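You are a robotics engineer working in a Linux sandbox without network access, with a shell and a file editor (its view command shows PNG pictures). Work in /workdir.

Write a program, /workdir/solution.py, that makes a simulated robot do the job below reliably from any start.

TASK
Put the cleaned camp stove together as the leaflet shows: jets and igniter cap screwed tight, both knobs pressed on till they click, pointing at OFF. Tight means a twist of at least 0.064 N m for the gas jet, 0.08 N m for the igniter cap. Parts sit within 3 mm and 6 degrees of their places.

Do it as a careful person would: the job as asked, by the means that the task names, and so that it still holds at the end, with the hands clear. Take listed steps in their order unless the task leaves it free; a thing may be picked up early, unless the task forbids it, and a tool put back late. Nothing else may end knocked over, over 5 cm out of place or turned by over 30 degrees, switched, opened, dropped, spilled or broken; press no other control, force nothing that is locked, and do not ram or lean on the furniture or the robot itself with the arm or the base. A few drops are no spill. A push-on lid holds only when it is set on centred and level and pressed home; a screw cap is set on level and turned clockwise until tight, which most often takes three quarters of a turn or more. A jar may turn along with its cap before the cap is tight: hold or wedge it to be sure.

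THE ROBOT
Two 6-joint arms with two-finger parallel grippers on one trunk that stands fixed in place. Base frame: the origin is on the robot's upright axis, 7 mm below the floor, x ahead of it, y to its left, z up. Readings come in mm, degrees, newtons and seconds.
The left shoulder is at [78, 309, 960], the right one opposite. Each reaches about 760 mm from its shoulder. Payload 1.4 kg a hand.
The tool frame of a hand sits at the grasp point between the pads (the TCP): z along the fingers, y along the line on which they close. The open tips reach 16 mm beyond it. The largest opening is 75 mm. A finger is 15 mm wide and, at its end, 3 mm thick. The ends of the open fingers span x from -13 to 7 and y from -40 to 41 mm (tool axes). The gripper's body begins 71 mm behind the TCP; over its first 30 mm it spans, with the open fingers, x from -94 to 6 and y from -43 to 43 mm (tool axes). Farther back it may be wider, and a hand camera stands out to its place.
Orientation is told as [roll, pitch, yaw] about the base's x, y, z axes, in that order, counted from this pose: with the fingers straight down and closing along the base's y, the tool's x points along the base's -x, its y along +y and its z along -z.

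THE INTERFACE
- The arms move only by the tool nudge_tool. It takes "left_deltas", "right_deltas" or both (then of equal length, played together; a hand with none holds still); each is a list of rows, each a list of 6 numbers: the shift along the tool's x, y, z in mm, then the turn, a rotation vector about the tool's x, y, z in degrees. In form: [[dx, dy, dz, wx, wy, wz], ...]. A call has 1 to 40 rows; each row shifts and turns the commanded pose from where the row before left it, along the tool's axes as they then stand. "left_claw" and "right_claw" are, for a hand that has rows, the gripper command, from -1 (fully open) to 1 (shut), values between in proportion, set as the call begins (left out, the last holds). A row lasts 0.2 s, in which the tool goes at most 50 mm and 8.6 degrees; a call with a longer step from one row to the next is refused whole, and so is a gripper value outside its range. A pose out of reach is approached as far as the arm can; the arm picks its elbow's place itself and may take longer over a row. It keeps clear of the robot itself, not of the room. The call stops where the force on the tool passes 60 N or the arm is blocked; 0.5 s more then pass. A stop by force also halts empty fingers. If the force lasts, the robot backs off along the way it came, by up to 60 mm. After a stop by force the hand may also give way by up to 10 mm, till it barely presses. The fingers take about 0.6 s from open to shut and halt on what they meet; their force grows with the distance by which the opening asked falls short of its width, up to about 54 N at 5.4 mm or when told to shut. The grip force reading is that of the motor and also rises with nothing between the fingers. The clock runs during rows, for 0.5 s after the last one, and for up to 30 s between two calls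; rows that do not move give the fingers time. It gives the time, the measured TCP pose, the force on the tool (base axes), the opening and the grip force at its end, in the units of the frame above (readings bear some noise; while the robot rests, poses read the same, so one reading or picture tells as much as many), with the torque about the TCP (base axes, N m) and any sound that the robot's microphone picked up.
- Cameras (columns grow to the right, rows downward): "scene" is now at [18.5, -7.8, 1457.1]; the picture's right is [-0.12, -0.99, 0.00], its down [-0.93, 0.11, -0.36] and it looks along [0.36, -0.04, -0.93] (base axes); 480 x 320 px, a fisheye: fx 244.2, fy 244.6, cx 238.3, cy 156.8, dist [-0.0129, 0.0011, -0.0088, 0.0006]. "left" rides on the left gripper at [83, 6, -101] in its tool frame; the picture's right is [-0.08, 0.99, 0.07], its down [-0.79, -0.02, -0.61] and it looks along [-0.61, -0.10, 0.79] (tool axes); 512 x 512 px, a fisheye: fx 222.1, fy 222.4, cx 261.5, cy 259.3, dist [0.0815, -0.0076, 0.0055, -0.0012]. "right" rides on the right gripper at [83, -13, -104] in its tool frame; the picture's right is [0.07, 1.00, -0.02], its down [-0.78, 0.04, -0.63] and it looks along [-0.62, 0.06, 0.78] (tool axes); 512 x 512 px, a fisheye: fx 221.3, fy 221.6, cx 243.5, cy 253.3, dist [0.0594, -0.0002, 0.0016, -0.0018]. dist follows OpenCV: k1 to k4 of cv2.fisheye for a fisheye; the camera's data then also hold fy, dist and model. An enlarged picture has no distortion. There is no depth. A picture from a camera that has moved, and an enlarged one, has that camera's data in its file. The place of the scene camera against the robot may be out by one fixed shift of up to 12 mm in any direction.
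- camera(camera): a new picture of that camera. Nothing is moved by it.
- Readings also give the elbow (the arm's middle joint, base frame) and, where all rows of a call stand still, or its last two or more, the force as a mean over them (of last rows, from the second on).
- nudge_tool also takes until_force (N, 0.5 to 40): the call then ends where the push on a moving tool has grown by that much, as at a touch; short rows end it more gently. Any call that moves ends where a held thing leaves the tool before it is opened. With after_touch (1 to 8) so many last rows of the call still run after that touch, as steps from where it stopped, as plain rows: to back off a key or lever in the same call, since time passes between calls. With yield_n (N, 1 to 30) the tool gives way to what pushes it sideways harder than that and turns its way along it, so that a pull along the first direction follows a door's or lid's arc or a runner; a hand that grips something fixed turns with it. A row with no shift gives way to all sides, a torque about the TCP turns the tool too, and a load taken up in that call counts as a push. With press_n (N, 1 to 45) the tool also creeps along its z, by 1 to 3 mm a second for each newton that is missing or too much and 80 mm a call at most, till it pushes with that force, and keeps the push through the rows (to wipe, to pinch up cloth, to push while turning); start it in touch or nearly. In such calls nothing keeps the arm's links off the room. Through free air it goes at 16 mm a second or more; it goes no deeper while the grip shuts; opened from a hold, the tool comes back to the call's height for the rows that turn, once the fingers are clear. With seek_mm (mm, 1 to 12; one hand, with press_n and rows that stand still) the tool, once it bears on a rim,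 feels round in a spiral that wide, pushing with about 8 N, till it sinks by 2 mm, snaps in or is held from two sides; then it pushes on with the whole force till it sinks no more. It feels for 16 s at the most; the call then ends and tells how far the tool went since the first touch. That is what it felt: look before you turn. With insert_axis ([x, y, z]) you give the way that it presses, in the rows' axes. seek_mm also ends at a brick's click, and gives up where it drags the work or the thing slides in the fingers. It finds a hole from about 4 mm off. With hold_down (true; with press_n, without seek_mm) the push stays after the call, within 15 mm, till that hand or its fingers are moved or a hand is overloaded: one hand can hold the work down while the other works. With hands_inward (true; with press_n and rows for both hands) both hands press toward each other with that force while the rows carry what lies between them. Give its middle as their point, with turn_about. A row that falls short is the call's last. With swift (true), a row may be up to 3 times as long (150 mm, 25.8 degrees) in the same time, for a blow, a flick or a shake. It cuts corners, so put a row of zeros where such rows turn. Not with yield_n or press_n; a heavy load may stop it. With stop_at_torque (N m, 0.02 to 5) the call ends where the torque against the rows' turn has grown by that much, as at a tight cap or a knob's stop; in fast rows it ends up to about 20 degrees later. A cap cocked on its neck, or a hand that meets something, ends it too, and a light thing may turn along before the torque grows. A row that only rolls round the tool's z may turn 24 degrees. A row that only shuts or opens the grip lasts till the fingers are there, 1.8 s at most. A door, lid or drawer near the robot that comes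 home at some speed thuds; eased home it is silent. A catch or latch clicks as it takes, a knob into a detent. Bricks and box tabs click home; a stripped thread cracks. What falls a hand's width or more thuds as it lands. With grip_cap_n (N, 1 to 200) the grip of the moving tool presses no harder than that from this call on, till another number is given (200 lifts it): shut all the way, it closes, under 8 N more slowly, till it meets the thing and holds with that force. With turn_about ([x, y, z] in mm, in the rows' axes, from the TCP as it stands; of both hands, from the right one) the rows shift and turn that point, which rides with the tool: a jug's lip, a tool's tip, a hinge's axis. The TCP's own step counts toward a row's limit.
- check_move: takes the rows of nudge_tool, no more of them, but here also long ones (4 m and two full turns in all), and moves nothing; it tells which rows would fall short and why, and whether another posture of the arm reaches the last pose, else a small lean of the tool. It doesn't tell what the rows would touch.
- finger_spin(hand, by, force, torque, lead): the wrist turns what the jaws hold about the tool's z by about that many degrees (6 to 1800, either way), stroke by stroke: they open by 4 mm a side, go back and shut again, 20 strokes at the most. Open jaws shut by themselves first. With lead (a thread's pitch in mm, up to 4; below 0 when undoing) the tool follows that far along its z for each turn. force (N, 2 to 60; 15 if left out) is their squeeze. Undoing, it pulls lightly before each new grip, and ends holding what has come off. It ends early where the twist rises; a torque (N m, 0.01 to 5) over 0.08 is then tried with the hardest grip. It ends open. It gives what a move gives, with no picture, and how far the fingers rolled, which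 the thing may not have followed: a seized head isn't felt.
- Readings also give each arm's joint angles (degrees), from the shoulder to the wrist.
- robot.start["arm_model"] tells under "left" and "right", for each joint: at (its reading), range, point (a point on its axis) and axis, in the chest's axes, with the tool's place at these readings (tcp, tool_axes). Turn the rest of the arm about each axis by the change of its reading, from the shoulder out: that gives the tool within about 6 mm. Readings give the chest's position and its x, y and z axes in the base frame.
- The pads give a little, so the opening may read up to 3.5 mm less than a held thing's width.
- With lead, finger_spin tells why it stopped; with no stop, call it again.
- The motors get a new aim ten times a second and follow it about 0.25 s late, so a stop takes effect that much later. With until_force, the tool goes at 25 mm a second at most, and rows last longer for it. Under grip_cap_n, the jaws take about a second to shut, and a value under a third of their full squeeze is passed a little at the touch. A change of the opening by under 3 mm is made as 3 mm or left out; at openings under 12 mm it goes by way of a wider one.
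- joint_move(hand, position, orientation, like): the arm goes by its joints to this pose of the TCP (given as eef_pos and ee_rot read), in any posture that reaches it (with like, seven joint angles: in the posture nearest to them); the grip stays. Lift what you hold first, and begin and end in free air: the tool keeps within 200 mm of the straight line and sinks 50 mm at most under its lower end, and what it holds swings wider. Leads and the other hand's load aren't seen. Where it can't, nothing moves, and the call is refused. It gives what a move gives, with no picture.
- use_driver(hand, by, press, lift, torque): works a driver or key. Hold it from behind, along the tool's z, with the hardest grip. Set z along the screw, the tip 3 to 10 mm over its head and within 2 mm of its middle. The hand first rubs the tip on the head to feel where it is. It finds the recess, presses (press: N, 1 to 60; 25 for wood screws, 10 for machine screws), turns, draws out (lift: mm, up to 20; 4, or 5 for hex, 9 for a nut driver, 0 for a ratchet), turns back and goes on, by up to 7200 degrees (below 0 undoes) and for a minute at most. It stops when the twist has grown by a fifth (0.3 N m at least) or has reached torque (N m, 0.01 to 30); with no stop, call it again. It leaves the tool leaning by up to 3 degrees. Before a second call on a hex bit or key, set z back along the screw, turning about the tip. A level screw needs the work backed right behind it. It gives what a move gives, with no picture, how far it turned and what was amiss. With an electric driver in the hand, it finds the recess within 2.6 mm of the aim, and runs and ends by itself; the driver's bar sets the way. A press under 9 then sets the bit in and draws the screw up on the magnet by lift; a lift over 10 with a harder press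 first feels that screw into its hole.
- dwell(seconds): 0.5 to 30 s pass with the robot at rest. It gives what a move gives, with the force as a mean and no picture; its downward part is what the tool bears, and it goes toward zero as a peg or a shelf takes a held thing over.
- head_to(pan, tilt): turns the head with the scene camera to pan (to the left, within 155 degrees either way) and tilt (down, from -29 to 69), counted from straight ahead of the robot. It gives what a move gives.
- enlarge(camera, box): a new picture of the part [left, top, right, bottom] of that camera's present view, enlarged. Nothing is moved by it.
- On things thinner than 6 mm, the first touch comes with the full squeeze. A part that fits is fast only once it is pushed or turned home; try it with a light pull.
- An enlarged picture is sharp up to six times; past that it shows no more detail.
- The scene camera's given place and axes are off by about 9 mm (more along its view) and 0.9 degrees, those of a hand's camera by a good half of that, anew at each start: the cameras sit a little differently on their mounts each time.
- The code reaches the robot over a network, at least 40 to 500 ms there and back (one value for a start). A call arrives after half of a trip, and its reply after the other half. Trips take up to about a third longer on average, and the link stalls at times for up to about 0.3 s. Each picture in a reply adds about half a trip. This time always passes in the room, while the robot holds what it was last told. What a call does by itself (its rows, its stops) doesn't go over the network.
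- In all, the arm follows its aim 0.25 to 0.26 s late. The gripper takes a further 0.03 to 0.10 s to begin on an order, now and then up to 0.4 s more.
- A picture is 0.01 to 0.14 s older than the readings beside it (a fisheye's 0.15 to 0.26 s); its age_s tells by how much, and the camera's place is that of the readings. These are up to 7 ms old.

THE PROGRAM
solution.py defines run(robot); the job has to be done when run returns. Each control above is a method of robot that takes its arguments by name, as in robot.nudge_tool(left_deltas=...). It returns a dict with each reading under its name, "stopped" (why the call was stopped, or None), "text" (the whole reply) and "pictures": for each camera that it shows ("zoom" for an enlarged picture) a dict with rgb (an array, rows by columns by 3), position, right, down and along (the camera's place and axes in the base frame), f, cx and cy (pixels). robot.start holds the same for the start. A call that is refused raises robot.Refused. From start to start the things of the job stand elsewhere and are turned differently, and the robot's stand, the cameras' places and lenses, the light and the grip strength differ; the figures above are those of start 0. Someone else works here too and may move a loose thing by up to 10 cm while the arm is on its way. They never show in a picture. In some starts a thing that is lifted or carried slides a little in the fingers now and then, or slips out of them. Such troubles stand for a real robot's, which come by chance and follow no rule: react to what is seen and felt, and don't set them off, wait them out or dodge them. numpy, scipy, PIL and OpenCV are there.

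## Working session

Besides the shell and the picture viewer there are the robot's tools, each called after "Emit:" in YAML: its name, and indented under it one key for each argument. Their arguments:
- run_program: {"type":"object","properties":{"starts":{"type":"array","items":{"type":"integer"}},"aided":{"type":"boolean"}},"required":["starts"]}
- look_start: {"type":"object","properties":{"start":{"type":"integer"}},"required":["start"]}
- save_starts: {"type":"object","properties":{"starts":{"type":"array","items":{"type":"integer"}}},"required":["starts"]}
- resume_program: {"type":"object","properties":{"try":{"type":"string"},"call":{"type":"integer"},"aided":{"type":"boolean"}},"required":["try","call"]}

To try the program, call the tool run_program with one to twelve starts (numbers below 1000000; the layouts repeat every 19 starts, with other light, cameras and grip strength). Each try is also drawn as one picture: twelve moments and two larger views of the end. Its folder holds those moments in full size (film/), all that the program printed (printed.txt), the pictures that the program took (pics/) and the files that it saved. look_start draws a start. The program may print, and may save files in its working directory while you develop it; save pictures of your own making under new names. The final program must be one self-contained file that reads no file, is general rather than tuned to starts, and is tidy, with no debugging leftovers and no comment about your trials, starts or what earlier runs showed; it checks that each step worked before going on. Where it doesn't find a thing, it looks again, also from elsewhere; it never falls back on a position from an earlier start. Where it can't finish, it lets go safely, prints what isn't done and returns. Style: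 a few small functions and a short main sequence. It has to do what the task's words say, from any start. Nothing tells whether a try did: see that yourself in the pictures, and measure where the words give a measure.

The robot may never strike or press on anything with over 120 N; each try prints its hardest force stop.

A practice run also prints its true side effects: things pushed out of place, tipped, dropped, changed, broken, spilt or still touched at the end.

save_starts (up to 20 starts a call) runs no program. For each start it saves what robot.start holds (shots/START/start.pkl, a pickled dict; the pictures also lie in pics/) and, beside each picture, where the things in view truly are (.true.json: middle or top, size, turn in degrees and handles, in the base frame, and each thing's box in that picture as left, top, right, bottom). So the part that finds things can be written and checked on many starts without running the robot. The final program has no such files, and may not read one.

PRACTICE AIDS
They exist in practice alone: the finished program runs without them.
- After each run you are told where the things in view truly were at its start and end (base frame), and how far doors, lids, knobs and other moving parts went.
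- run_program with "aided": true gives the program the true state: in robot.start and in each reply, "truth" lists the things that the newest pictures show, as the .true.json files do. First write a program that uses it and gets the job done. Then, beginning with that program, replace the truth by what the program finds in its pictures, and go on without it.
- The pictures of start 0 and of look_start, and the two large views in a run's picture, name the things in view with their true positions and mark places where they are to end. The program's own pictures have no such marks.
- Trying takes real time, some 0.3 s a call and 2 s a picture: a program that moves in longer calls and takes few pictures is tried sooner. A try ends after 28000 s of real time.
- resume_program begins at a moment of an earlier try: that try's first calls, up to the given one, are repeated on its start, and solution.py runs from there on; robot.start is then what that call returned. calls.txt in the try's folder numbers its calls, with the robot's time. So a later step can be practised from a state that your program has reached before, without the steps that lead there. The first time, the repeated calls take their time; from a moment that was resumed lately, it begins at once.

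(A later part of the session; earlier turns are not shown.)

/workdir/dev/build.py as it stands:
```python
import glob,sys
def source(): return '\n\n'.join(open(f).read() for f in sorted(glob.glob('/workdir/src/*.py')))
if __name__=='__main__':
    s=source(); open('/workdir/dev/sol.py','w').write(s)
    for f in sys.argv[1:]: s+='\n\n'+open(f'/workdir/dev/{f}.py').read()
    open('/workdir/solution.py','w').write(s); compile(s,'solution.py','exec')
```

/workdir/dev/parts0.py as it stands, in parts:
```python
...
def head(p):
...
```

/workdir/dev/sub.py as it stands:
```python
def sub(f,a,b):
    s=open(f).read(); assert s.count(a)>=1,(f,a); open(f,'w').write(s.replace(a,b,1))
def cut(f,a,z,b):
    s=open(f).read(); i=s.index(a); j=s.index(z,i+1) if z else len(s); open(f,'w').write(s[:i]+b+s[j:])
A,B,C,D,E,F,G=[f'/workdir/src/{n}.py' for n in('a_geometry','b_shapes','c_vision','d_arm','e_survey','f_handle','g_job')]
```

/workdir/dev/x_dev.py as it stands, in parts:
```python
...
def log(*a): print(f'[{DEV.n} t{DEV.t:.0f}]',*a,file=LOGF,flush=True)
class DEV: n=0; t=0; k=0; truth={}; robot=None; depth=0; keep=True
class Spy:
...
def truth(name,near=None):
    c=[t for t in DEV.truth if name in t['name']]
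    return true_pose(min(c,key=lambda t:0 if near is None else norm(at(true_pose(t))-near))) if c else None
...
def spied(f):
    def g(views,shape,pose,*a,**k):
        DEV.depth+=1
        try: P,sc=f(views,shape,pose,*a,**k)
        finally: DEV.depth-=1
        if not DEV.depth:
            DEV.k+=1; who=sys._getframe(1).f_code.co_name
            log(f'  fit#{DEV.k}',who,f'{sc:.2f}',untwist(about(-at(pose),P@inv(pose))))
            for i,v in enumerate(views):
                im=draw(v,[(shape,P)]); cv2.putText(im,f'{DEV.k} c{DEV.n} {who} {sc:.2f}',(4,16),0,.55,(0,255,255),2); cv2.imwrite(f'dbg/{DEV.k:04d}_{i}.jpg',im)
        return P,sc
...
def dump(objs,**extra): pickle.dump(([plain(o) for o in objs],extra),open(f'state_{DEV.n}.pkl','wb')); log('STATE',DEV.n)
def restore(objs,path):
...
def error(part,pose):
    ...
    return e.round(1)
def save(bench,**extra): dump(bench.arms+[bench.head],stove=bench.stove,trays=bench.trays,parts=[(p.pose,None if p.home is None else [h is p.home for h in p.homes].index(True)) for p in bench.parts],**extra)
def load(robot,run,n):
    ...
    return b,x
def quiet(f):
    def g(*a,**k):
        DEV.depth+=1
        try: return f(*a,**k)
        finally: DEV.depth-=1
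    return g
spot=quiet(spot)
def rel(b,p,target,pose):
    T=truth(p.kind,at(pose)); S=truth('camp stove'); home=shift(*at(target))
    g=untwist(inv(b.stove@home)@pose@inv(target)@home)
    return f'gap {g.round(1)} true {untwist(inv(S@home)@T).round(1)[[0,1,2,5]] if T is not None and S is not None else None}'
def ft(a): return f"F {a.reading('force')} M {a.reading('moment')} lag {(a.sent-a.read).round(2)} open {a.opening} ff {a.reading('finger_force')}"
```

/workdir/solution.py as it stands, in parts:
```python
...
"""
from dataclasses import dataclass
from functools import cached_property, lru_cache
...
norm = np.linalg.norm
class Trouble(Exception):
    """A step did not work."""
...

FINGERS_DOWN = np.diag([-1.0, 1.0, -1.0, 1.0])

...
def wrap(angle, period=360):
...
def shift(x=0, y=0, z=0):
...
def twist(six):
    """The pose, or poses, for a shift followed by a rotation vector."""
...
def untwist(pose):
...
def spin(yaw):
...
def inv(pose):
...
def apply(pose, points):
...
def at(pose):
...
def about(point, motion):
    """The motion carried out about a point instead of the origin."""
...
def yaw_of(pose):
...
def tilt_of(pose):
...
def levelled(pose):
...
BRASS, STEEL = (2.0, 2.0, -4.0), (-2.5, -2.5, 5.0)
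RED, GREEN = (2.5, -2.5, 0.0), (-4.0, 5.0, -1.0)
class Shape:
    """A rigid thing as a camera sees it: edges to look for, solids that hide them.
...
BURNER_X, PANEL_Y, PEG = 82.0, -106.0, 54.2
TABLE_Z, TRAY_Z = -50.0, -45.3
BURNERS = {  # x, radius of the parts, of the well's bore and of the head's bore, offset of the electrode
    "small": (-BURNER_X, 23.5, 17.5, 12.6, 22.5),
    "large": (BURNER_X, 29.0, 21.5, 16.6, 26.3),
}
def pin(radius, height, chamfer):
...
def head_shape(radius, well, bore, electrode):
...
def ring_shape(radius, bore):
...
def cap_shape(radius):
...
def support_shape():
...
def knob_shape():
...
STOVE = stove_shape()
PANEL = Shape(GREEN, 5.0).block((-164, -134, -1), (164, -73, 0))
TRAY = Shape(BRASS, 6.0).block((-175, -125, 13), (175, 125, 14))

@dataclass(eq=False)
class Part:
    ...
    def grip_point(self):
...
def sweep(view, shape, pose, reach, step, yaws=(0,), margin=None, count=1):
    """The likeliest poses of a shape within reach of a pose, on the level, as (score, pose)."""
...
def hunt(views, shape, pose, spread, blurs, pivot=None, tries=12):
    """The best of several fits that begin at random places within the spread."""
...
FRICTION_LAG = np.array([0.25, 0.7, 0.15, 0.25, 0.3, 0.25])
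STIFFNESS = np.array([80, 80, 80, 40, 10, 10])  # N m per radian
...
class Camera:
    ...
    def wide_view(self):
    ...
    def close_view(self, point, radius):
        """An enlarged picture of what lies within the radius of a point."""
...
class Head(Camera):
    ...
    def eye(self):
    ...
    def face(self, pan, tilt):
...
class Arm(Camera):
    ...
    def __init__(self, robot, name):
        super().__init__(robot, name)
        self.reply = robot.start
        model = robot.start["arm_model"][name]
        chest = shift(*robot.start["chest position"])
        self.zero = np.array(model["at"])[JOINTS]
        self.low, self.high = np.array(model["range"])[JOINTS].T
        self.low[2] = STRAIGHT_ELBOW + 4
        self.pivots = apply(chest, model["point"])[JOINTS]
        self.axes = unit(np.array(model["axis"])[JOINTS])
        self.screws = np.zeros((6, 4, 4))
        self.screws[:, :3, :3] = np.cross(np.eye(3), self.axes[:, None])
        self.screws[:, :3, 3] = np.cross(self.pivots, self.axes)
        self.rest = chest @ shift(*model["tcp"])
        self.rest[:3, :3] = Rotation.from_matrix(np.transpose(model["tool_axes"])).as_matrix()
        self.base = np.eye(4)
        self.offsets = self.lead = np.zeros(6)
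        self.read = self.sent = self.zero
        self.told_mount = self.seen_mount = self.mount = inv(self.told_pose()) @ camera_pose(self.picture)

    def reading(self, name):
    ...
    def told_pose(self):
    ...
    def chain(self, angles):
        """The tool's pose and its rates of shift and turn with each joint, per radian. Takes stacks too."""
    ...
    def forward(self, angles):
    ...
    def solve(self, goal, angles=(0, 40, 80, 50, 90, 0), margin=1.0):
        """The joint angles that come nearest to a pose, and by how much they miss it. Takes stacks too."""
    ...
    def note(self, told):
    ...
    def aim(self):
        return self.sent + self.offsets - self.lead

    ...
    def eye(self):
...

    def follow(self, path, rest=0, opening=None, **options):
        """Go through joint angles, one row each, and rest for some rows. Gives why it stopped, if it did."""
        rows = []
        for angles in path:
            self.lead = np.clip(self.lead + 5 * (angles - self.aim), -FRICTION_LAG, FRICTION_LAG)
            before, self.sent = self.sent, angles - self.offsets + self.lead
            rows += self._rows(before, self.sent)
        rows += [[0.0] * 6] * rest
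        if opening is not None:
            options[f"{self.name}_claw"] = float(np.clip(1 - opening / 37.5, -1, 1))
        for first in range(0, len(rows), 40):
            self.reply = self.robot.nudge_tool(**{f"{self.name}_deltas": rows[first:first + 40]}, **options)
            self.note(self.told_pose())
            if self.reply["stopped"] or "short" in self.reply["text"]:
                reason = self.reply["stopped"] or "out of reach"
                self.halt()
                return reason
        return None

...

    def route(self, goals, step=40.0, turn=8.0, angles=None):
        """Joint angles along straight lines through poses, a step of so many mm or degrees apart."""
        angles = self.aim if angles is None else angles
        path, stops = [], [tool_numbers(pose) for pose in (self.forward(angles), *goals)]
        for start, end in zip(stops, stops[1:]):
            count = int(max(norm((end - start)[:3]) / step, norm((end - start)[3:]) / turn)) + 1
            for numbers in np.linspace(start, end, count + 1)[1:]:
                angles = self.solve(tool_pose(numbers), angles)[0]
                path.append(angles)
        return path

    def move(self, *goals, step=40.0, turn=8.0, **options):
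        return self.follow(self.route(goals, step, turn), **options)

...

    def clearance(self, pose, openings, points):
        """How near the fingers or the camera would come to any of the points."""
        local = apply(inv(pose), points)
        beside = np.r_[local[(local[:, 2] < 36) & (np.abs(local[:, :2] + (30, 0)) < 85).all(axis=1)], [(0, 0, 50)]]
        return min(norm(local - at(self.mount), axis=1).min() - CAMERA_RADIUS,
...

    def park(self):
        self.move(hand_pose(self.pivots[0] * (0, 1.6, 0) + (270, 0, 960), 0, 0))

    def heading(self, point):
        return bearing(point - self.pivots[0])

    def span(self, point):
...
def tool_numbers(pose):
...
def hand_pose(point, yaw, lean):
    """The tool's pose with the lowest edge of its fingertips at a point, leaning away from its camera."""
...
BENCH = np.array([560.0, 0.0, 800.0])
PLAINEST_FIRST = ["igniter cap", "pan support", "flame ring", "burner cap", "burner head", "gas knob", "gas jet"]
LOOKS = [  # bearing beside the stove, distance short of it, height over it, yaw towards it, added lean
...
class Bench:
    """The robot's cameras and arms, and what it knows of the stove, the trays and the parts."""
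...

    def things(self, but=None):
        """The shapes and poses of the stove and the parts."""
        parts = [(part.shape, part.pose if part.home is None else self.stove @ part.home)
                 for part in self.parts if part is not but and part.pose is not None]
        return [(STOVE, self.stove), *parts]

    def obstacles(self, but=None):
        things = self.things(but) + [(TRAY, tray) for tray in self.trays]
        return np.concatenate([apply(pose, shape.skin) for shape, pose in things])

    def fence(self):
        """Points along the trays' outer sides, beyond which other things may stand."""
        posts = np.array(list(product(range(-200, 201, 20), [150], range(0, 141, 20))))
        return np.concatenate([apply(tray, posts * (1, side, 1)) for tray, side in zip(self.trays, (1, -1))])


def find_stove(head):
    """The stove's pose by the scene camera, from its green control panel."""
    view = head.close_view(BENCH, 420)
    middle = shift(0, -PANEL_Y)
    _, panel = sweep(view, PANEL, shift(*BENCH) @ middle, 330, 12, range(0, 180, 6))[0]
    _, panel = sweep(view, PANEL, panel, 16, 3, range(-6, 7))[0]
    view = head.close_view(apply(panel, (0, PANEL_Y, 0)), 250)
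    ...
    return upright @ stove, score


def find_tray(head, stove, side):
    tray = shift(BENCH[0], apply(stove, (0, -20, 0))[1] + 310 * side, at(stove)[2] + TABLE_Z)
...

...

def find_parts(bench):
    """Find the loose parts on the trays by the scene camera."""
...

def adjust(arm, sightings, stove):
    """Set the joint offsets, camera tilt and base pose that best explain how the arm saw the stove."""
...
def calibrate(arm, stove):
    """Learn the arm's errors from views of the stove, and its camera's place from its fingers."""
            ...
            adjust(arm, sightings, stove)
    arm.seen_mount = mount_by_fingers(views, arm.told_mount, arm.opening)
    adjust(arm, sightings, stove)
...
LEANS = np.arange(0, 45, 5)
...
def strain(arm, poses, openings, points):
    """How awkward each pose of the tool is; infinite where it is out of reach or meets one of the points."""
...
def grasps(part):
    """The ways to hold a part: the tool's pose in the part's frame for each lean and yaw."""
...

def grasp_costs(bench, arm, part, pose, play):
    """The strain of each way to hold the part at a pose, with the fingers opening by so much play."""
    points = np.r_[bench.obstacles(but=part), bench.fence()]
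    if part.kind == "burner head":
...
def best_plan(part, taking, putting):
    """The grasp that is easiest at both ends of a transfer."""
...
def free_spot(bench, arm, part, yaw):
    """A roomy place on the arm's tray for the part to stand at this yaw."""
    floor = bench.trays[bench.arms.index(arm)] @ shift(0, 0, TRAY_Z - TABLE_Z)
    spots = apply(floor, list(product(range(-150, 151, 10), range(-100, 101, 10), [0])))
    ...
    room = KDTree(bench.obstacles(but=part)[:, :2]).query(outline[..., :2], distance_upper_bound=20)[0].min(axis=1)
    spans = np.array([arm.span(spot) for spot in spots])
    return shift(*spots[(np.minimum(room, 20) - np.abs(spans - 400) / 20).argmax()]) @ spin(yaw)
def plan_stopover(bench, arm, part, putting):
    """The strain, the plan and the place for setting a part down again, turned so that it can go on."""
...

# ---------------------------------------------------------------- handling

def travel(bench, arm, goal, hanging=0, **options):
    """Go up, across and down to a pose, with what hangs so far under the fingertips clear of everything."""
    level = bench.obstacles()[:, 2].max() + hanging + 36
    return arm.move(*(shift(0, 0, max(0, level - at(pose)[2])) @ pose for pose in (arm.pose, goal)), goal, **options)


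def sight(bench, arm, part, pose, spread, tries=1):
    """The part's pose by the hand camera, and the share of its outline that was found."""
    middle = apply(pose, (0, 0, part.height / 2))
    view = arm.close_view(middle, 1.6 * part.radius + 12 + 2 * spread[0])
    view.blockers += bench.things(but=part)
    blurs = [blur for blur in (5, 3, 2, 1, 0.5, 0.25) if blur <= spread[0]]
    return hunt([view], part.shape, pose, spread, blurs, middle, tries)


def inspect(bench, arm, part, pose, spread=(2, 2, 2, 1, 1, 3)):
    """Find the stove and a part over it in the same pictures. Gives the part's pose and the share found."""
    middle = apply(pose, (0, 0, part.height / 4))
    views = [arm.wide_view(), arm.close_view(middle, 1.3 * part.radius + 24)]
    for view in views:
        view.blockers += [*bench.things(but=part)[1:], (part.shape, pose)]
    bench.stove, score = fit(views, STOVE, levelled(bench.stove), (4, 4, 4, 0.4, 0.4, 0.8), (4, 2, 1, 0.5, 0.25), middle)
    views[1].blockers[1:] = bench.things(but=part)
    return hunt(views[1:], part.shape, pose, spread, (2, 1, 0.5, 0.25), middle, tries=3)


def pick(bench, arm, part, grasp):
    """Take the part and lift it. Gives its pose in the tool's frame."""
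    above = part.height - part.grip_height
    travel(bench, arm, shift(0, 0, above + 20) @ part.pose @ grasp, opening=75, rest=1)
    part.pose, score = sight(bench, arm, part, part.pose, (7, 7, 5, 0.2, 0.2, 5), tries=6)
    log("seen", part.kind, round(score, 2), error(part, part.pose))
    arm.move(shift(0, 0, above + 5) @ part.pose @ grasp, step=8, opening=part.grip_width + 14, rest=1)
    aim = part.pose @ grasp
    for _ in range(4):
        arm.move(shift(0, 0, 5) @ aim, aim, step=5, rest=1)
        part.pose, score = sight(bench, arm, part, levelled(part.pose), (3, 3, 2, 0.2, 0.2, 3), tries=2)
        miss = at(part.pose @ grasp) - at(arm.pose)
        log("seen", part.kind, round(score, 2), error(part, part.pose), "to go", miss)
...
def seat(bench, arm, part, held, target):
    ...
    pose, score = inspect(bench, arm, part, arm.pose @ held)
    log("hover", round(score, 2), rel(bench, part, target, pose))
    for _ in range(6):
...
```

```bash
cd /workdir
PYTHONPATH=dev python3 - <<'E'
from sub import *
cut(B,'@dataclass(eq=False)',None,'''KINDS = {  # in the leaflet's order; see Part for the columns
    "gas jet": (16, 6, 7, 2.4, 0),
    "burner head": (21, 6, 14, -0.5, 360),
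    "flame ring": (22, 7, 7, -0.5, 0),
    "burner cap": (15.5, 3, 6, -0.5, 0),
    "pan support": (54, 28, 10, -0.5, 90),
    "igniter cap": (20, 6, 9, 5.4, 0),
    "gas knob": (27, 4, 12, 1.9, 360),
}


class Part:
    def __init__(self, kind, side, shape, radius, home):
        self.kind, self.name, self.shape, self.radius = kind, f"{side} {kind}".strip(), shape, radius
        self.home = home  # its place in the stove's frame
        (self.height,
         grip_height,  # of the fingertips over its underside
         self.entry,  # how far over its home it first meets the stove
         self.rest,  # how far over its home it rests before it is fastened
         self.period,  # the turn after which it looks the same; 0 for a round part
         ) = KINDS[kind]
        by_prong = kind == "pan support"
        self.grip_point = np.array([-49 if by_prong else 0, 0, grip_height])
        self.grip_width = 5 if by_prong else 2 * radius
        self.weight = 3.8 if by_prong else 0
        self.screwed = kind in ("gas jet", "igniter cap")
        self.pose, self.done = None, False


def leaflet():
    """The parts, in the order in which they go on."""
    parts = [Part("igniter cap", "", Shape(RED, 1.5).turned(pin(12.75, 20, 2)), 12.75, shift(0, PANEL_Y))]
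    for side, (x, radius, well, bore, electrode) in BURNERS.items():
        parts += [
            Part("gas jet", side, Shape(BRASS, 1.0).turned(pin(6.85, 16, 2)), 6.85, shift(x, 0, 4.2)),
            Part("burner head", side, head_shape(radius, well, bore, electrode), radius, shift(x)),
            Part("flame ring", side, ring_shape(radius, bore), radius, shift(x, 0, 14.7)),
            Part("burner cap", side, cap_shape(radius), radius, shift(x, 0, 30.7)),
            Part("pan support", side, support_shape(), 65, shift(x)),
            Part("gas knob", side, knob_shape(), 17, shift(x, PANEL_Y)),
        ]
    return sorted(parts, key=lambda part: list(KINDS).index(part.kind))
''')
sub(D,'self.offsets = self.lead = np.zeros(6)','self.offsets = self.lead = self.sag = np.zeros(6)\n        self.weight = 0')
sub(D,'self.sent + self.offsets - self.lead','self.sent + self.offsets - self.lead - self.sag')
cut(D,'    def follow(','    def route(','''    def follow(self, path, rest=0, opening=None, swift=False):
        """Go through joint angles, one row each, and rest for some rows."""
        rows, options = [], {"swift": swift}
        for angles in path:
            self.lead = np.clip(self.lead + 5 * (angles - self.aim), -FRICTION_LAG, FRICTION_LAG)
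            self.sag = self.pushing(angles, self.weight * UP) - angles
            before, self.sent = self.sent, angles - self.offsets + self.lead + self.sag
            rows += self._rows(before, self.sent, 3 if swift else 1)
        rows += [[0.0] * 6] * rest
        if opening is not None:
            options[f"{self.name}_claw"] = float(np.clip(1 - opening / 37.5, -1, 1))
        for first in range(0, len(rows), 40):
            self.reply = self.robot.nudge_tool(**{f"{self.name}_deltas": rows[first:first + 40]}, **options)
            self.note(self.told_pose())
            if self.reply["stopped"] or "short" in self.reply["text"]:
                reason = self.reply["stopped"] or "a pose was out of reach"
                self.halt()
                raise Trouble(reason)

    def _rows(self, start, end, speed):
        row = untwist(inv(self.forward(start)) @ self.forward(end))
        if norm(row[:3]) < 49 * speed and norm(row[3:]) < 8.5 * speed:
            return [row.tolist()]
        return self._rows(start, (start + end) / 2, speed) + self._rows((start + end) / 2, end, speed)

    def halt(self):
        """Command the arm to where it is, so that its command is known again."""
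        self.sent, self.lead, self.sag = self.read, np.zeros(6), np.zeros(6)
        with suppress(self.robot.Refused):
            self.reply = self.robot.joint_move(hand=self.name, position=self.reading("eef_pos").tolist(),
                                               orientation=self.reading("ee_rot").tolist(),
                                               like=self.reading("joint angles").tolist())
        self.note(self.told_pose())

''')
cut(D,'    def move(','    def clearance','''    def move(self, *goals, step=40.0, **options):
        self.follow(self.route(goals, step), **options)

    def glide(self, angles, rows, **options):
        self.follow(np.linspace(self.aim, angles, rows + 1)[1:], **options)

    def pushing(self, angles, force):
        """The aim that makes the tool push with a force where it is held up at these angles."""
        return angles + np.degrees(force @ self.chain(angles)[1][..., :3, :] / 1000 / STIFFNESS)

    def holds(self, part):
        return abs(self.opening - part.grip_width) < 3.5

''')
sub(D,'''    def park(self):
        self.move(hand_pose(self.pivots[0] * (0, 1.6, 0) + (270, 0, 960), 0, 0))''','''    def park(self):
        """Lift the hand and take it aside, out of the scene camera's sight of the bench."""
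        aside = hand_pose(self.pivots[0] * (0, 1.6, 0) + (270, 0, 960), 0, 0)
        if norm(at(aside) - at(self.pose)) > 40:
            self.move(shift(0, 0, max(0, at(aside)[2] - 40 - at(self.pose)[2])) @ self.pose, aside)''')
sub(D,'''        return path
''','''        return np.array(path)
''')
sub(A,'from dataclasses','from contextlib import suppress\nfrom dataclasses')
sub(A,'FINGERS_DOWN =','UP = np.array([0.0, 0.0, 1.0])\nFINGERS_DOWN =')
cut(E,'    def things(','    def fence(','''    def things(self, but=None):
        """The shapes and poses of the stove and the parts."""
        parts = [(part.shape, self.stove @ part.home if part.done else part.pose)
                 for part in self.parts if part is not but and part.pose is not None]
        return [(STOVE, self.stove), *parts]

    def around(self, point, but):
        return [(shape, pose) for shape, pose in self.things(but) if norm(at(pose) - point) < 160]

    def obstacles(self, but=None):
        things = self.things(but) + [(TRAY, tray) for tray in self.trays]
        return np.concatenate([apply(pose, shape.skin) for shape, pose in things])

    def nearer_arm(self, point):
        return min(self.arms, key=lambda arm: arm.span(point))

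    def clear(self, but=None):
        for arm in self.arms:
            if arm is not but:
                arm.park()

''')
cut(E,'def find_stove','def find_tray','''def find_stove(bench):
    """The stove's pose by the scene camera, from its green control panel."""
    middle = shift(0, -PANEL_Y)
    for pan, tilt in GLANCES:
        bench.head.face(pan, tilt)
        overview = bench.head.close_view(BENCH, 420)
        for _, panel in sweep(overview, PANEL, shift(*BENCH) @ middle, 330, 12, range(0, 180, 6), count=3):
            _, panel = sweep(overview, PANEL, panel, 16, 3, range(-6, 7))[0]
            view, fits = bench.head.close_view(apply(panel, (0, PANEL_Y, 0)), 250), []
            for pose in (panel, panel @ inv(middle) @ spin(180) @ middle):
                view.blockers = [(part.shape, pose @ part.home) for part in bench.parts if part.done]
                fits.append(hunt([view], STOVE, pose, (15, 15, 15, 1, 1, 2), (12, 8, 5, 3, 2, 1), tries=4))
            stove, score = max(fits, key=lambda item: item[1])
            log("stove", [round(s, 2) for _, s in fits])
            if score > 0.52:
                return stove
    raise Trouble("the stove is not in sight")


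''')
cut(E,'def find_parts','def adjust','''def find_part(bench, part, tray_views):
    """Look for a part where it was, then on the trays, then on the stove and the table from several sides."""
    def places():
        if part.pose is not None:
            yield [(bench.head.close_view(at(part.pose), 200), levelled(part.pose), 12)]
        yield [(view, tray @ shift(0, 0, TRAY_Z - TABLE_Z), 172) for view, tray in zip(tray_views, bench.trays)]
        for pan, tilt in GLANCES:
            bench.head.face(pan, tilt)
            floors = [bench.stove, bench.stove @ shift(0, 0, TABLE_Z), *bench.trays]
            yield [(bench.head.close_view(at(floor), 280), floor, 230) for floor in floors]

    for group in places():
        score, pose = max((spot(view, part, floor, reach, bench.things(but=part)[1:]) for view, floor, reach in group),
                          key=lambda item: item[0])
        log("spot", part.name, round(score, 2), error(part, pose))
        if score > 1.05:
            return pose
    raise Trouble(f"the {part.name} is not in sight")


def survey(bench):
    """Find the stove, the trays and the loose parts by the scene camera."""
    bench.clear()
    stove = find_stove(bench)
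    if bench.stove is None:
        upright = twist([0, 0, 0, *np.degrees(np.cross(stove[:3, 2], UP))])
        bench.head.correction = about(at(bench.head.eye()), upright)
        stove = bench.head.correction @ stove
        stove = anchor(bench, stove)
    bench.stove = levelled(stove)
    bench.trays = [find_tray(bench.head, stove, side) for side in (1, -1)]
    tray_views = [bench.head.close_view(at(tray), 240) for tray in bench.trays]
    for part in sorted(bench.parts, key=lambda part: (PLAINEST_FIRST.index(part.kind), -part.radius)):
        if not part.done:
            part.pose = find_part(bench, part, tray_views)


def sort_twins(bench):
    """Of two parts that look alike, give each burner the one that lies with its head."""
    pairs = {kind: [part for part in bench.parts if part.kind == kind] for kind in KINDS}
    small_head = at(pairs["burner head"][0].pose)
    for small, large in (pairs["gas jet"], pairs["pan support"], pairs["gas knob"]):
        small.pose, large.pose = sorted((small.pose, large.pose), key=lambda pose: norm(at(pose) - small_head))
    for part in bench.parts:
        part.arm = bench.nearer_arm(at(part.pose))


# ------------------------------------------------------------- calibration

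''')
sub(E,'PLAINEST_FIRST =','GLANCES = [(0, 52), (20, 45), (-20, 60)]\nPLAINEST_FIRST =')
sub(E,'''    arm.seen_mount = mount_by''','''    if len(sightings) < 4:
        raise Trouble(f"the {arm.name} hand's camera does not make out the stove")
    arm.seen_mount = mount_by''')
sub(B,'self.pose, self.done = None, False','self.pose, self.arm, self.done = None, None, False')
s=open(F).read()
s=s.replace('bench, arm, part','bench, part').replace('''    points = np.r_[bench.obstacles(but=part), bench.fence()]''','''    arm, points = part.arm, np.r_[bench.obstacles(but=part), bench.fence()]''').replace('bench.arms.index(arm)','bench.arms.index(part.arm)').replace('[arm.span(spot)','[part.arm.span(spot)')
open(F,'w').write(s)
cut(F,'# ---------------------------------------------------------------- handling',None,'''# ---------------------------------------------------------------- handling

FOUND = 0.45  # the least share of a part's outline that counts as seeing it
THREAD = 3 * 360
TIGHT = 0.12  # N m as read: the twist asked for and the wrist's own friction


def travel(bench, arm, goal, hanging=0, **options):
    """Go up, across and down to a pose, with what hangs so far under the fingertips clear of everything."""
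    level = bench.obstacles()[:, 2].max() + hanging + 36
    arm.move(*(shift(0, 0, max(0, level - at(pose)[2])) @ pose for pose in (arm.pose, goal)), goal, **options)


def trace_part(view, part, pose, doubt):
    """The part's pose in a view, expected within so many mm of a pose and looked for farther off if need be."""
    middle, best = apply(pose, (0, 0, part.height / 2)), (pose, 0)
    for spread, tries in (((doubt, doubt, doubt, 1, 1, 4), 5), ((9, 9, 7, 5, 5, 6), 16)):
        blurs = [blur for blur in (5, 3, 2, 1, 0.5, 0.25) if blur <= spread[0]]
        best = max(best, hunt([view], part.shape, pose, spread, blurs, middle, tries), key=lambda item: item[1])
        if best[1] > 0.6:
            break
    if best[1] < FOUND:
        raise Trouble(f"the {part.name} is not where it was expected")
    return best[0]


def sight(bench, part, pose, doubt=3):
    """Set the part's pose by the hand camera."""
    middle = apply(pose, (0, 0, part.height / 2))
    view = part.arm.close_view(middle, 1.6 * part.radius + 12 + 2 * doubt)
    view.blockers += bench.around(middle, but=part)
    part.pose = trace_part(view, part, pose, doubt)


def trace_stove(bench, views, pivot):
    """Set the stove's pose by views of a hand camera."""
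    for spread, tries in (((4, 4, 4, 0.4, 0.4, 0.8), 1), ((12, 12, 8, 1, 1, 4), 10)):
        blurs = [blur for blur in (12, 8, 4, 2, 1, 0.5, 0.25) if blur <= spread[0]]
        stove, score = hunt(views, STOVE, levelled(bench.stove), spread, blurs, pivot, tries)
        if score > 0.6:
            break
    if score < 0.5:
        raise Trouble("the stove is not where it was expected")
    bench.stove = stove


def inspect(bench, part, pose):
    """Set the poses of the stove and of a part over it from the same pictures."""
    middle = apply(pose, (0, 0, part.height / 4))
    views = [part.arm.wide_view(), part.arm.close_view(middle, 1.3 * part.radius + 24)]
    for view in views:
        view.blockers += [*bench.around(at(bench.stove), but=part)[1:], (part.shape, pose)]
    trace_stove(bench, views, middle)
    views[1].blockers[1:] = bench.around(middle, but=part)
    part.pose = trace_part(views[1], part, pose, 3)


def misplacement(bench, part):
    """How far the part is from its home: aside, above, and in degrees of tilt or turn."""
    pose = inv(bench.stove @ part.home) @ part.pose
    turn = wrap(yaw_of(pose), part.period) if part.period else 0
    return norm(at(pose)[:2]), at(pose)[2], np.hypot(turn, tilt_of(pose))


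def pick(bench, part, grasp):
    """Take the part and lift it."""
    arm, above = part.arm, part.height - part.grip_point[2]
    travel(bench, arm, shift(0, 0, above + 20) @ part.pose @ grasp, opening=75, rest=1)
    sight(bench, part, part.pose, doubt=7)
    aim = levelled(part.pose) @ grasp
    arm.move(shift(0, 0, above + 5) @ aim, step=8, opening=part.grip_width + 14, rest=1)
    for _ in range(5):
        arm.move(shift(0, 0, 5) @ aim, aim, step=5, rest=1)
        sight(bench, part, levelled(part.pose))
        miss = at(levelled(part.pose) @ grasp) - at(arm.pose)
        log("seen", part.name, error(part, part.pose), "to go", miss)
        if norm(miss) < 2.6:
            break
        aim = shift(*0.6 * miss) @ aim
    if norm(miss) > 5:
        raise Trouble(f"the fingers do not get round the {part.name}")
    arm.follow([], rest=3, opening=0)
    held, arm.weight = inv(arm.pose) @ part.pose, part.weight
    arm.move(shift(0, 0, 20) @ arm.pose, step=10, rest=1)
    if not arm.holds(part):
        raise Trouble(f"the {part.name} is not in the hand")
    sight(bench, part, arm.pose @ held)
    log("held", arm.opening, error(part, part.pose), "vs plan", untwist(grasp @ inv(arm.pose) @ part.pose))


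def carry(bench, part, goal):
    """Take the held part to a pose."""
    held = inv(part.arm.pose) @ part.pose
    try:
        travel(bench, part.arm, goal @ inv(held), part.grip_point[2], rest=1)
    finally:
        part.pose = part.arm.pose @ held


def lower(part, goal, height):
    """Bring the held part down on a pose from so high above it, and press it on lightly."""
    arm = part.arm
    held, lag = inv(arm.pose) @ part.pose, 0.9 * (arm.aim - arm.angles)
    path = arm.route([shift(0, 0, height) @ goal @ inv(held), goal @ inv(held)], step=4, angles=arm.angles) + lag
    arm.follow([*path, *np.linspace(path[-1], arm.pushing(path[-1], -3 * UP), 4)[1:]], rest=1)
    part.pose = arm.pose @ held


def let_go(part):
    arm, arm.weight = part.arm, 0
    arm.glide(arm.angles, 2)
    path = arm.route([shift(0, 0, part.height - part.grip_point[2] + 14) @ arm.pose], step=8)
    arm.follow([arm.aim] * 4 + list(path), rest=1, opening=part.grip_width + 9)


def set_down(bench, part, spot):
    carry(bench, part, shift(0, 0, 12) @ spot)
    lower(part, spot, 6)
    part.pose = levelled(part.pose)
    part.pose[2, 3] = spot[2, 3]
    let_go(part)


def seat(bench, part, turn):
    """Set the held part on its home, lifting and correcting until it has dropped in."""
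    arm, target, bias = part.arm, shift(0, 0, part.rest) @ part.home @ turn, np.zeros(3)
    clear = part.entry - part.rest + 4
    carry(bench, part, bench.stove @ shift(0, 0, clear + 6) @ target)
    for attempt in range(10):
        inspect(bench, part, part.pose)
        log("hover", rel(bench, part, turn))
        lower(part, shift(*bias) @ bench.stove @ target, clear)
        inspect(bench, part, part.pose)
        log("lowered", rel(bench, part, turn), ft(arm))
        aside, above, askew = misplacement(bench, part)
        if aside < min(1.5 + 0.15 * attempt, 2.2) and above < part.rest + 1.7 and askew < 3:
            return
        bias += (at(bench.stove @ target) - at(part.pose)) * (0.4, 0.4, 0)
        held = inv(arm.pose) @ part.pose
        arm.move(shift(0, 0, 6) @ arm.pose, *(shift(*bias) @ bench.stove @ shift(0, 0, clear + extra) @ target @ inv(held)
                                              for extra in (14, 6)), step=10, rest=1)
        part.pose = arm.pose @ held
    raise Trouble(f"the {part.name} does not drop into its place")


def widest_stroke(bench, part):
    """Joint angles along the longest clockwise swing of the hand about the part."""
    home = bench.stove @ part.home
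    free = grasp_costs(bench, part, home, 8) < 10
    runs = [(np.roll(row[::-1], first + 1).argmin(), -lean, first)
            for lean, row in enumerate(free) for first in range(len(row))]
    length, lean, first = max(runs)
    if length < 4:
        raise Trouble(f"there is no room to turn the {part.name}")
    spare = max(0, length - 19) // 2
    return part.arm.solve(home @ grasps(part)[-lean, first - np.arange(spare, length - spare)])[0]


def regrip(part, stroke):
    """Open the fingers, swing back to the start of the stroke, and give the rows in which they shut again."""
    arm = part.arm
    here = np.abs(stroke[:, 5] - arm.angles[5]).argmin()
    onto = arm.route([arm.forward(stroke[here])], angles=arm.angles)
    arm.follow([arm.angles] * 2 + [*onto, *stroke[:here:2][::-1]], opening=part.grip_width + 8, swift=True)
    return [arm.aim] * 3


def screw(bench, part):
    """Turn the held part clockwise in strokes until it is down and resists a firm grip."""
    arm, turned = part.arm, 40
    start = arm.route([about(at(part.pose), spin(-yaw)) @ arm.pose for yaw in range(5, 41, 5)], angles=arm.angles)
    arm.follow(arm.pushing(start, -3 * UP))
    stroke = widest_stroke(bench, part)
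    log("stroke", len(stroke), tool_numbers(arm.forward(stroke[0])), tool_numbers(arm.forward(stroke[-1])))
    for turned in range(turned, 2 * THREAD, 10 * (len(stroke) - 1)):
        wait = regrip(part, stroke)
        if turned < THREAD:
            arm.follow([*wait, *stroke[1:]], opening=0, swift=True)
            log("turn", turned, ft(arm))
            continue
        arm.follow(wait, opening=0)
        twists = []
        for piece in np.array_split(np.linspace(stroke[:-1], stroke[1:], 3, axis=1)[:, 1:].reshape(-1, 6), 6):
            arm.follow(piece, rest=2)
            twists.append(arm.reading("moment")[2] * arm.holds(part))
        inspect(bench, part, bench.stove @ part.home)
        log("twist", turned, np.array(twists), np.mean(twists), rel(bench, part))
        if np.mean(twists) > TIGHT and misplacement(bench, part)[1] < 0.9:
            return
    raise Trouble(f"the {part.name} does not get tight")


def press_on(bench, part):
    """Press the knob down with the shut fingertips until it is heard to click."""
    arm = part.arm
    poses = np.array([part.pose @ hand_pose(part.height * UP, yaw, lean) for lean in LEANS for yaw in range(0, 360, 10)])
    top = poses[strain(arm, poses, (0,), bench.obstacles(but=part)).argmin()]
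    arm.move(shift(0, 0, 14) @ top, shift(0, 0, 7) @ top, step=7, opening=0, rest=3)
    try:
        for _ in range(5):
            arm.move(shift(0, 0, 7) @ top, top, step=4, rest=1)
            miss = at(top) - at(arm.pose)
            log("on top", miss)
            if norm(miss[:2]) < 2:
                break
        touch = arm.aim
        for force in range(12, 61, 8):
            arm.glide(arm.pushing(touch, -force * UP), 4, rest=1)
            if any(sound in str(arm.reply.get("heard")) for sound in ("snap", "click")):
                log("snap at", force, ft(arm))
                return
        raise Trouble(f"the {part.name} does not click")
    finally:
        arm.glide(arm.solve(top, arm.angles)[0], 5)
        arm.move(shift(0, 0, 16) @ top, step=8, rest=1, opening=45)
''')
open(G,'w').write('''# ----------------------------------------------------------------- the job

def install(bench, part):
    """Take a part from where it stands, put it on, fasten it and check how it sits."""
    putting = grasp_costs(bench, part, bench.stove @ part.home, 9)
    if part.screwed:
        putting = np.max([np.roll(putting, steps, axis=1) for steps in range(5)], axis=0)
    plan = best_plan(part, grasp_costs(bench, part, part.pose, 14), putting)
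    if plan.cost > putting.min() + 5:
        cost, first, spot = plan_stopover(bench, part, putting)
        log("STOPOVER", plan.cost, cost, first.cost, untwist(spot))
        if cost < plan.cost - 2:
            pick(bench, part, first.grasp)
            set_down(bench, part, spot @ first.turn)
            plan = best_plan(part, grasp_costs(bench, part, part.pose, 14), putting)
    log("PLAN", part.name, round(plan.cost, 1), tool_numbers(part.pose @ plan.grasp), tool_numbers(bench.stove @ part.home @ plan.turn @ plan.grasp))
    if plan.cost == np.inf:
        raise Trouble(f"no grasp brings the {part.name} to its place")
    pick(bench, part, plan.grasp)
    seat(bench, part, plan.turn)
    if part.screwed:
        screw(bench, part)
    let_go(part)
    inspect(bench, part, bench.stove @ part.home)
    if part.kind == "gas knob" and misplacement(bench, part)[2] < 4:
        press_on(bench, part)
        inspect(bench, part, bench.stove @ part.home)
    aside, above, askew = misplacement(bench, part)
    log("LEFT", part.name, rel(bench, part))
    if np.hypot(aside, max(above, 0)) > 2.4 or askew >= 4:
        raise Trouble(f"the {part.name} sits badly")


def put_back(bench, part):
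    """Empty the hand safely."""
    arm = part.arm
    if arm.holds(part) and arm.reading("finger_force") > 15:
        with suppress(Trouble):
            set_down(bench, part, free_spot(bench, part, yaw_of(part.pose)))
    let_go(part)


def assemble(bench):
    for part in sorted(bench.parts, key=lambda part: (list(KINDS).index(part.kind), -at(bench.stove @ part.home)[0])):
        for tries_left in reversed(range(4)):
            save(bench)
            bench.clear(but=part.arm)
            try:
                install(bench, part)
                part.done = True
                break
            except Trouble as trouble:
                log("TROUBLE", trouble)
                put_back(bench, part)
                if not tries_left:
                    raise
                survey(bench)
''')
X='/workdir/dev/x_dev.py'
cut(X,'def save(','def quiet','''def save(bench,**extra): dump(bench.arms+[bench.head],stove=bench.stove,trays=bench.trays,parts=[(p.pose,p.done,bench.arms.index(p.arm)) for p in bench.parts],**extra)
def load(robot,run,n):
    path=f'/workdir/runs/{run}'; robot.start=pickle.load(open(path+'/start.pkl','rb')); pickle.dump(robot.start,open('start.pkl','wb'))
    b=Bench(robot); x=restore(b.arms+[b.head],f'{path}/state_{n}.pkl'); b.stove=x['stove']; b.trays=x['trays']
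    for p,(pose,d,a) in zip(b.parts,x['parts']): p.pose=pose; p.done=d; p.arm=b.arms[a]
    return b,x
def anchor(b,stove):
    T=truth('camp stove')
    if T is None: return stove
    b.head.correction=T@inv(stove)@b.head.correction; return T
''')
cut(X,'def rel(','def ft(','''def rel(b,p,turn=np.eye(4)):
    T=truth(p.kind,at(p.pose)); S=truth('camp stove')
    g=untwist(inv(b.stove@p.home)@p.pose@inv(turn))
    return f'gap {g.round(1)} true {untwist(inv(S@p.home)@T).round(1)[[0,1,2,5]] if T is not None and S is not None else None} sc {np.array(DEV.sc[-2:])}'
''')
sub(X,"if name in t['name']]","if t['name'].endswith(name)]")
sub(X,"DEV.k+=1;","DEV.k+=1; DEV.sc.append(sc);")
sub(X,"keep=True","sc=[]")
E
cat > dev/x_a.py <<'E'
def run(robot):
    pickle.dump(robot.start,open('start.pkl','wb'))
    robot=Spy(robot); b=Bench(robot)
    for a in b.arms: a.halt()
    survey(b); sort_twins(b)
    for a in b.arms: calibrate(a,b.stove); log(a.name,a.offsets,untwist(inv(a.told_mount)@a.mount),untwist(about(-a.pivots[0],a.base)))
    try: assemble(b)
    except Trouble as t: print('FAILED',t)
    b.clear()
E
python3 dev/build.py x_dev x_a; python3 -m pyflakes solution.py 2>&1 | head
```

```text
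python3.13: No module named pyflakes
```

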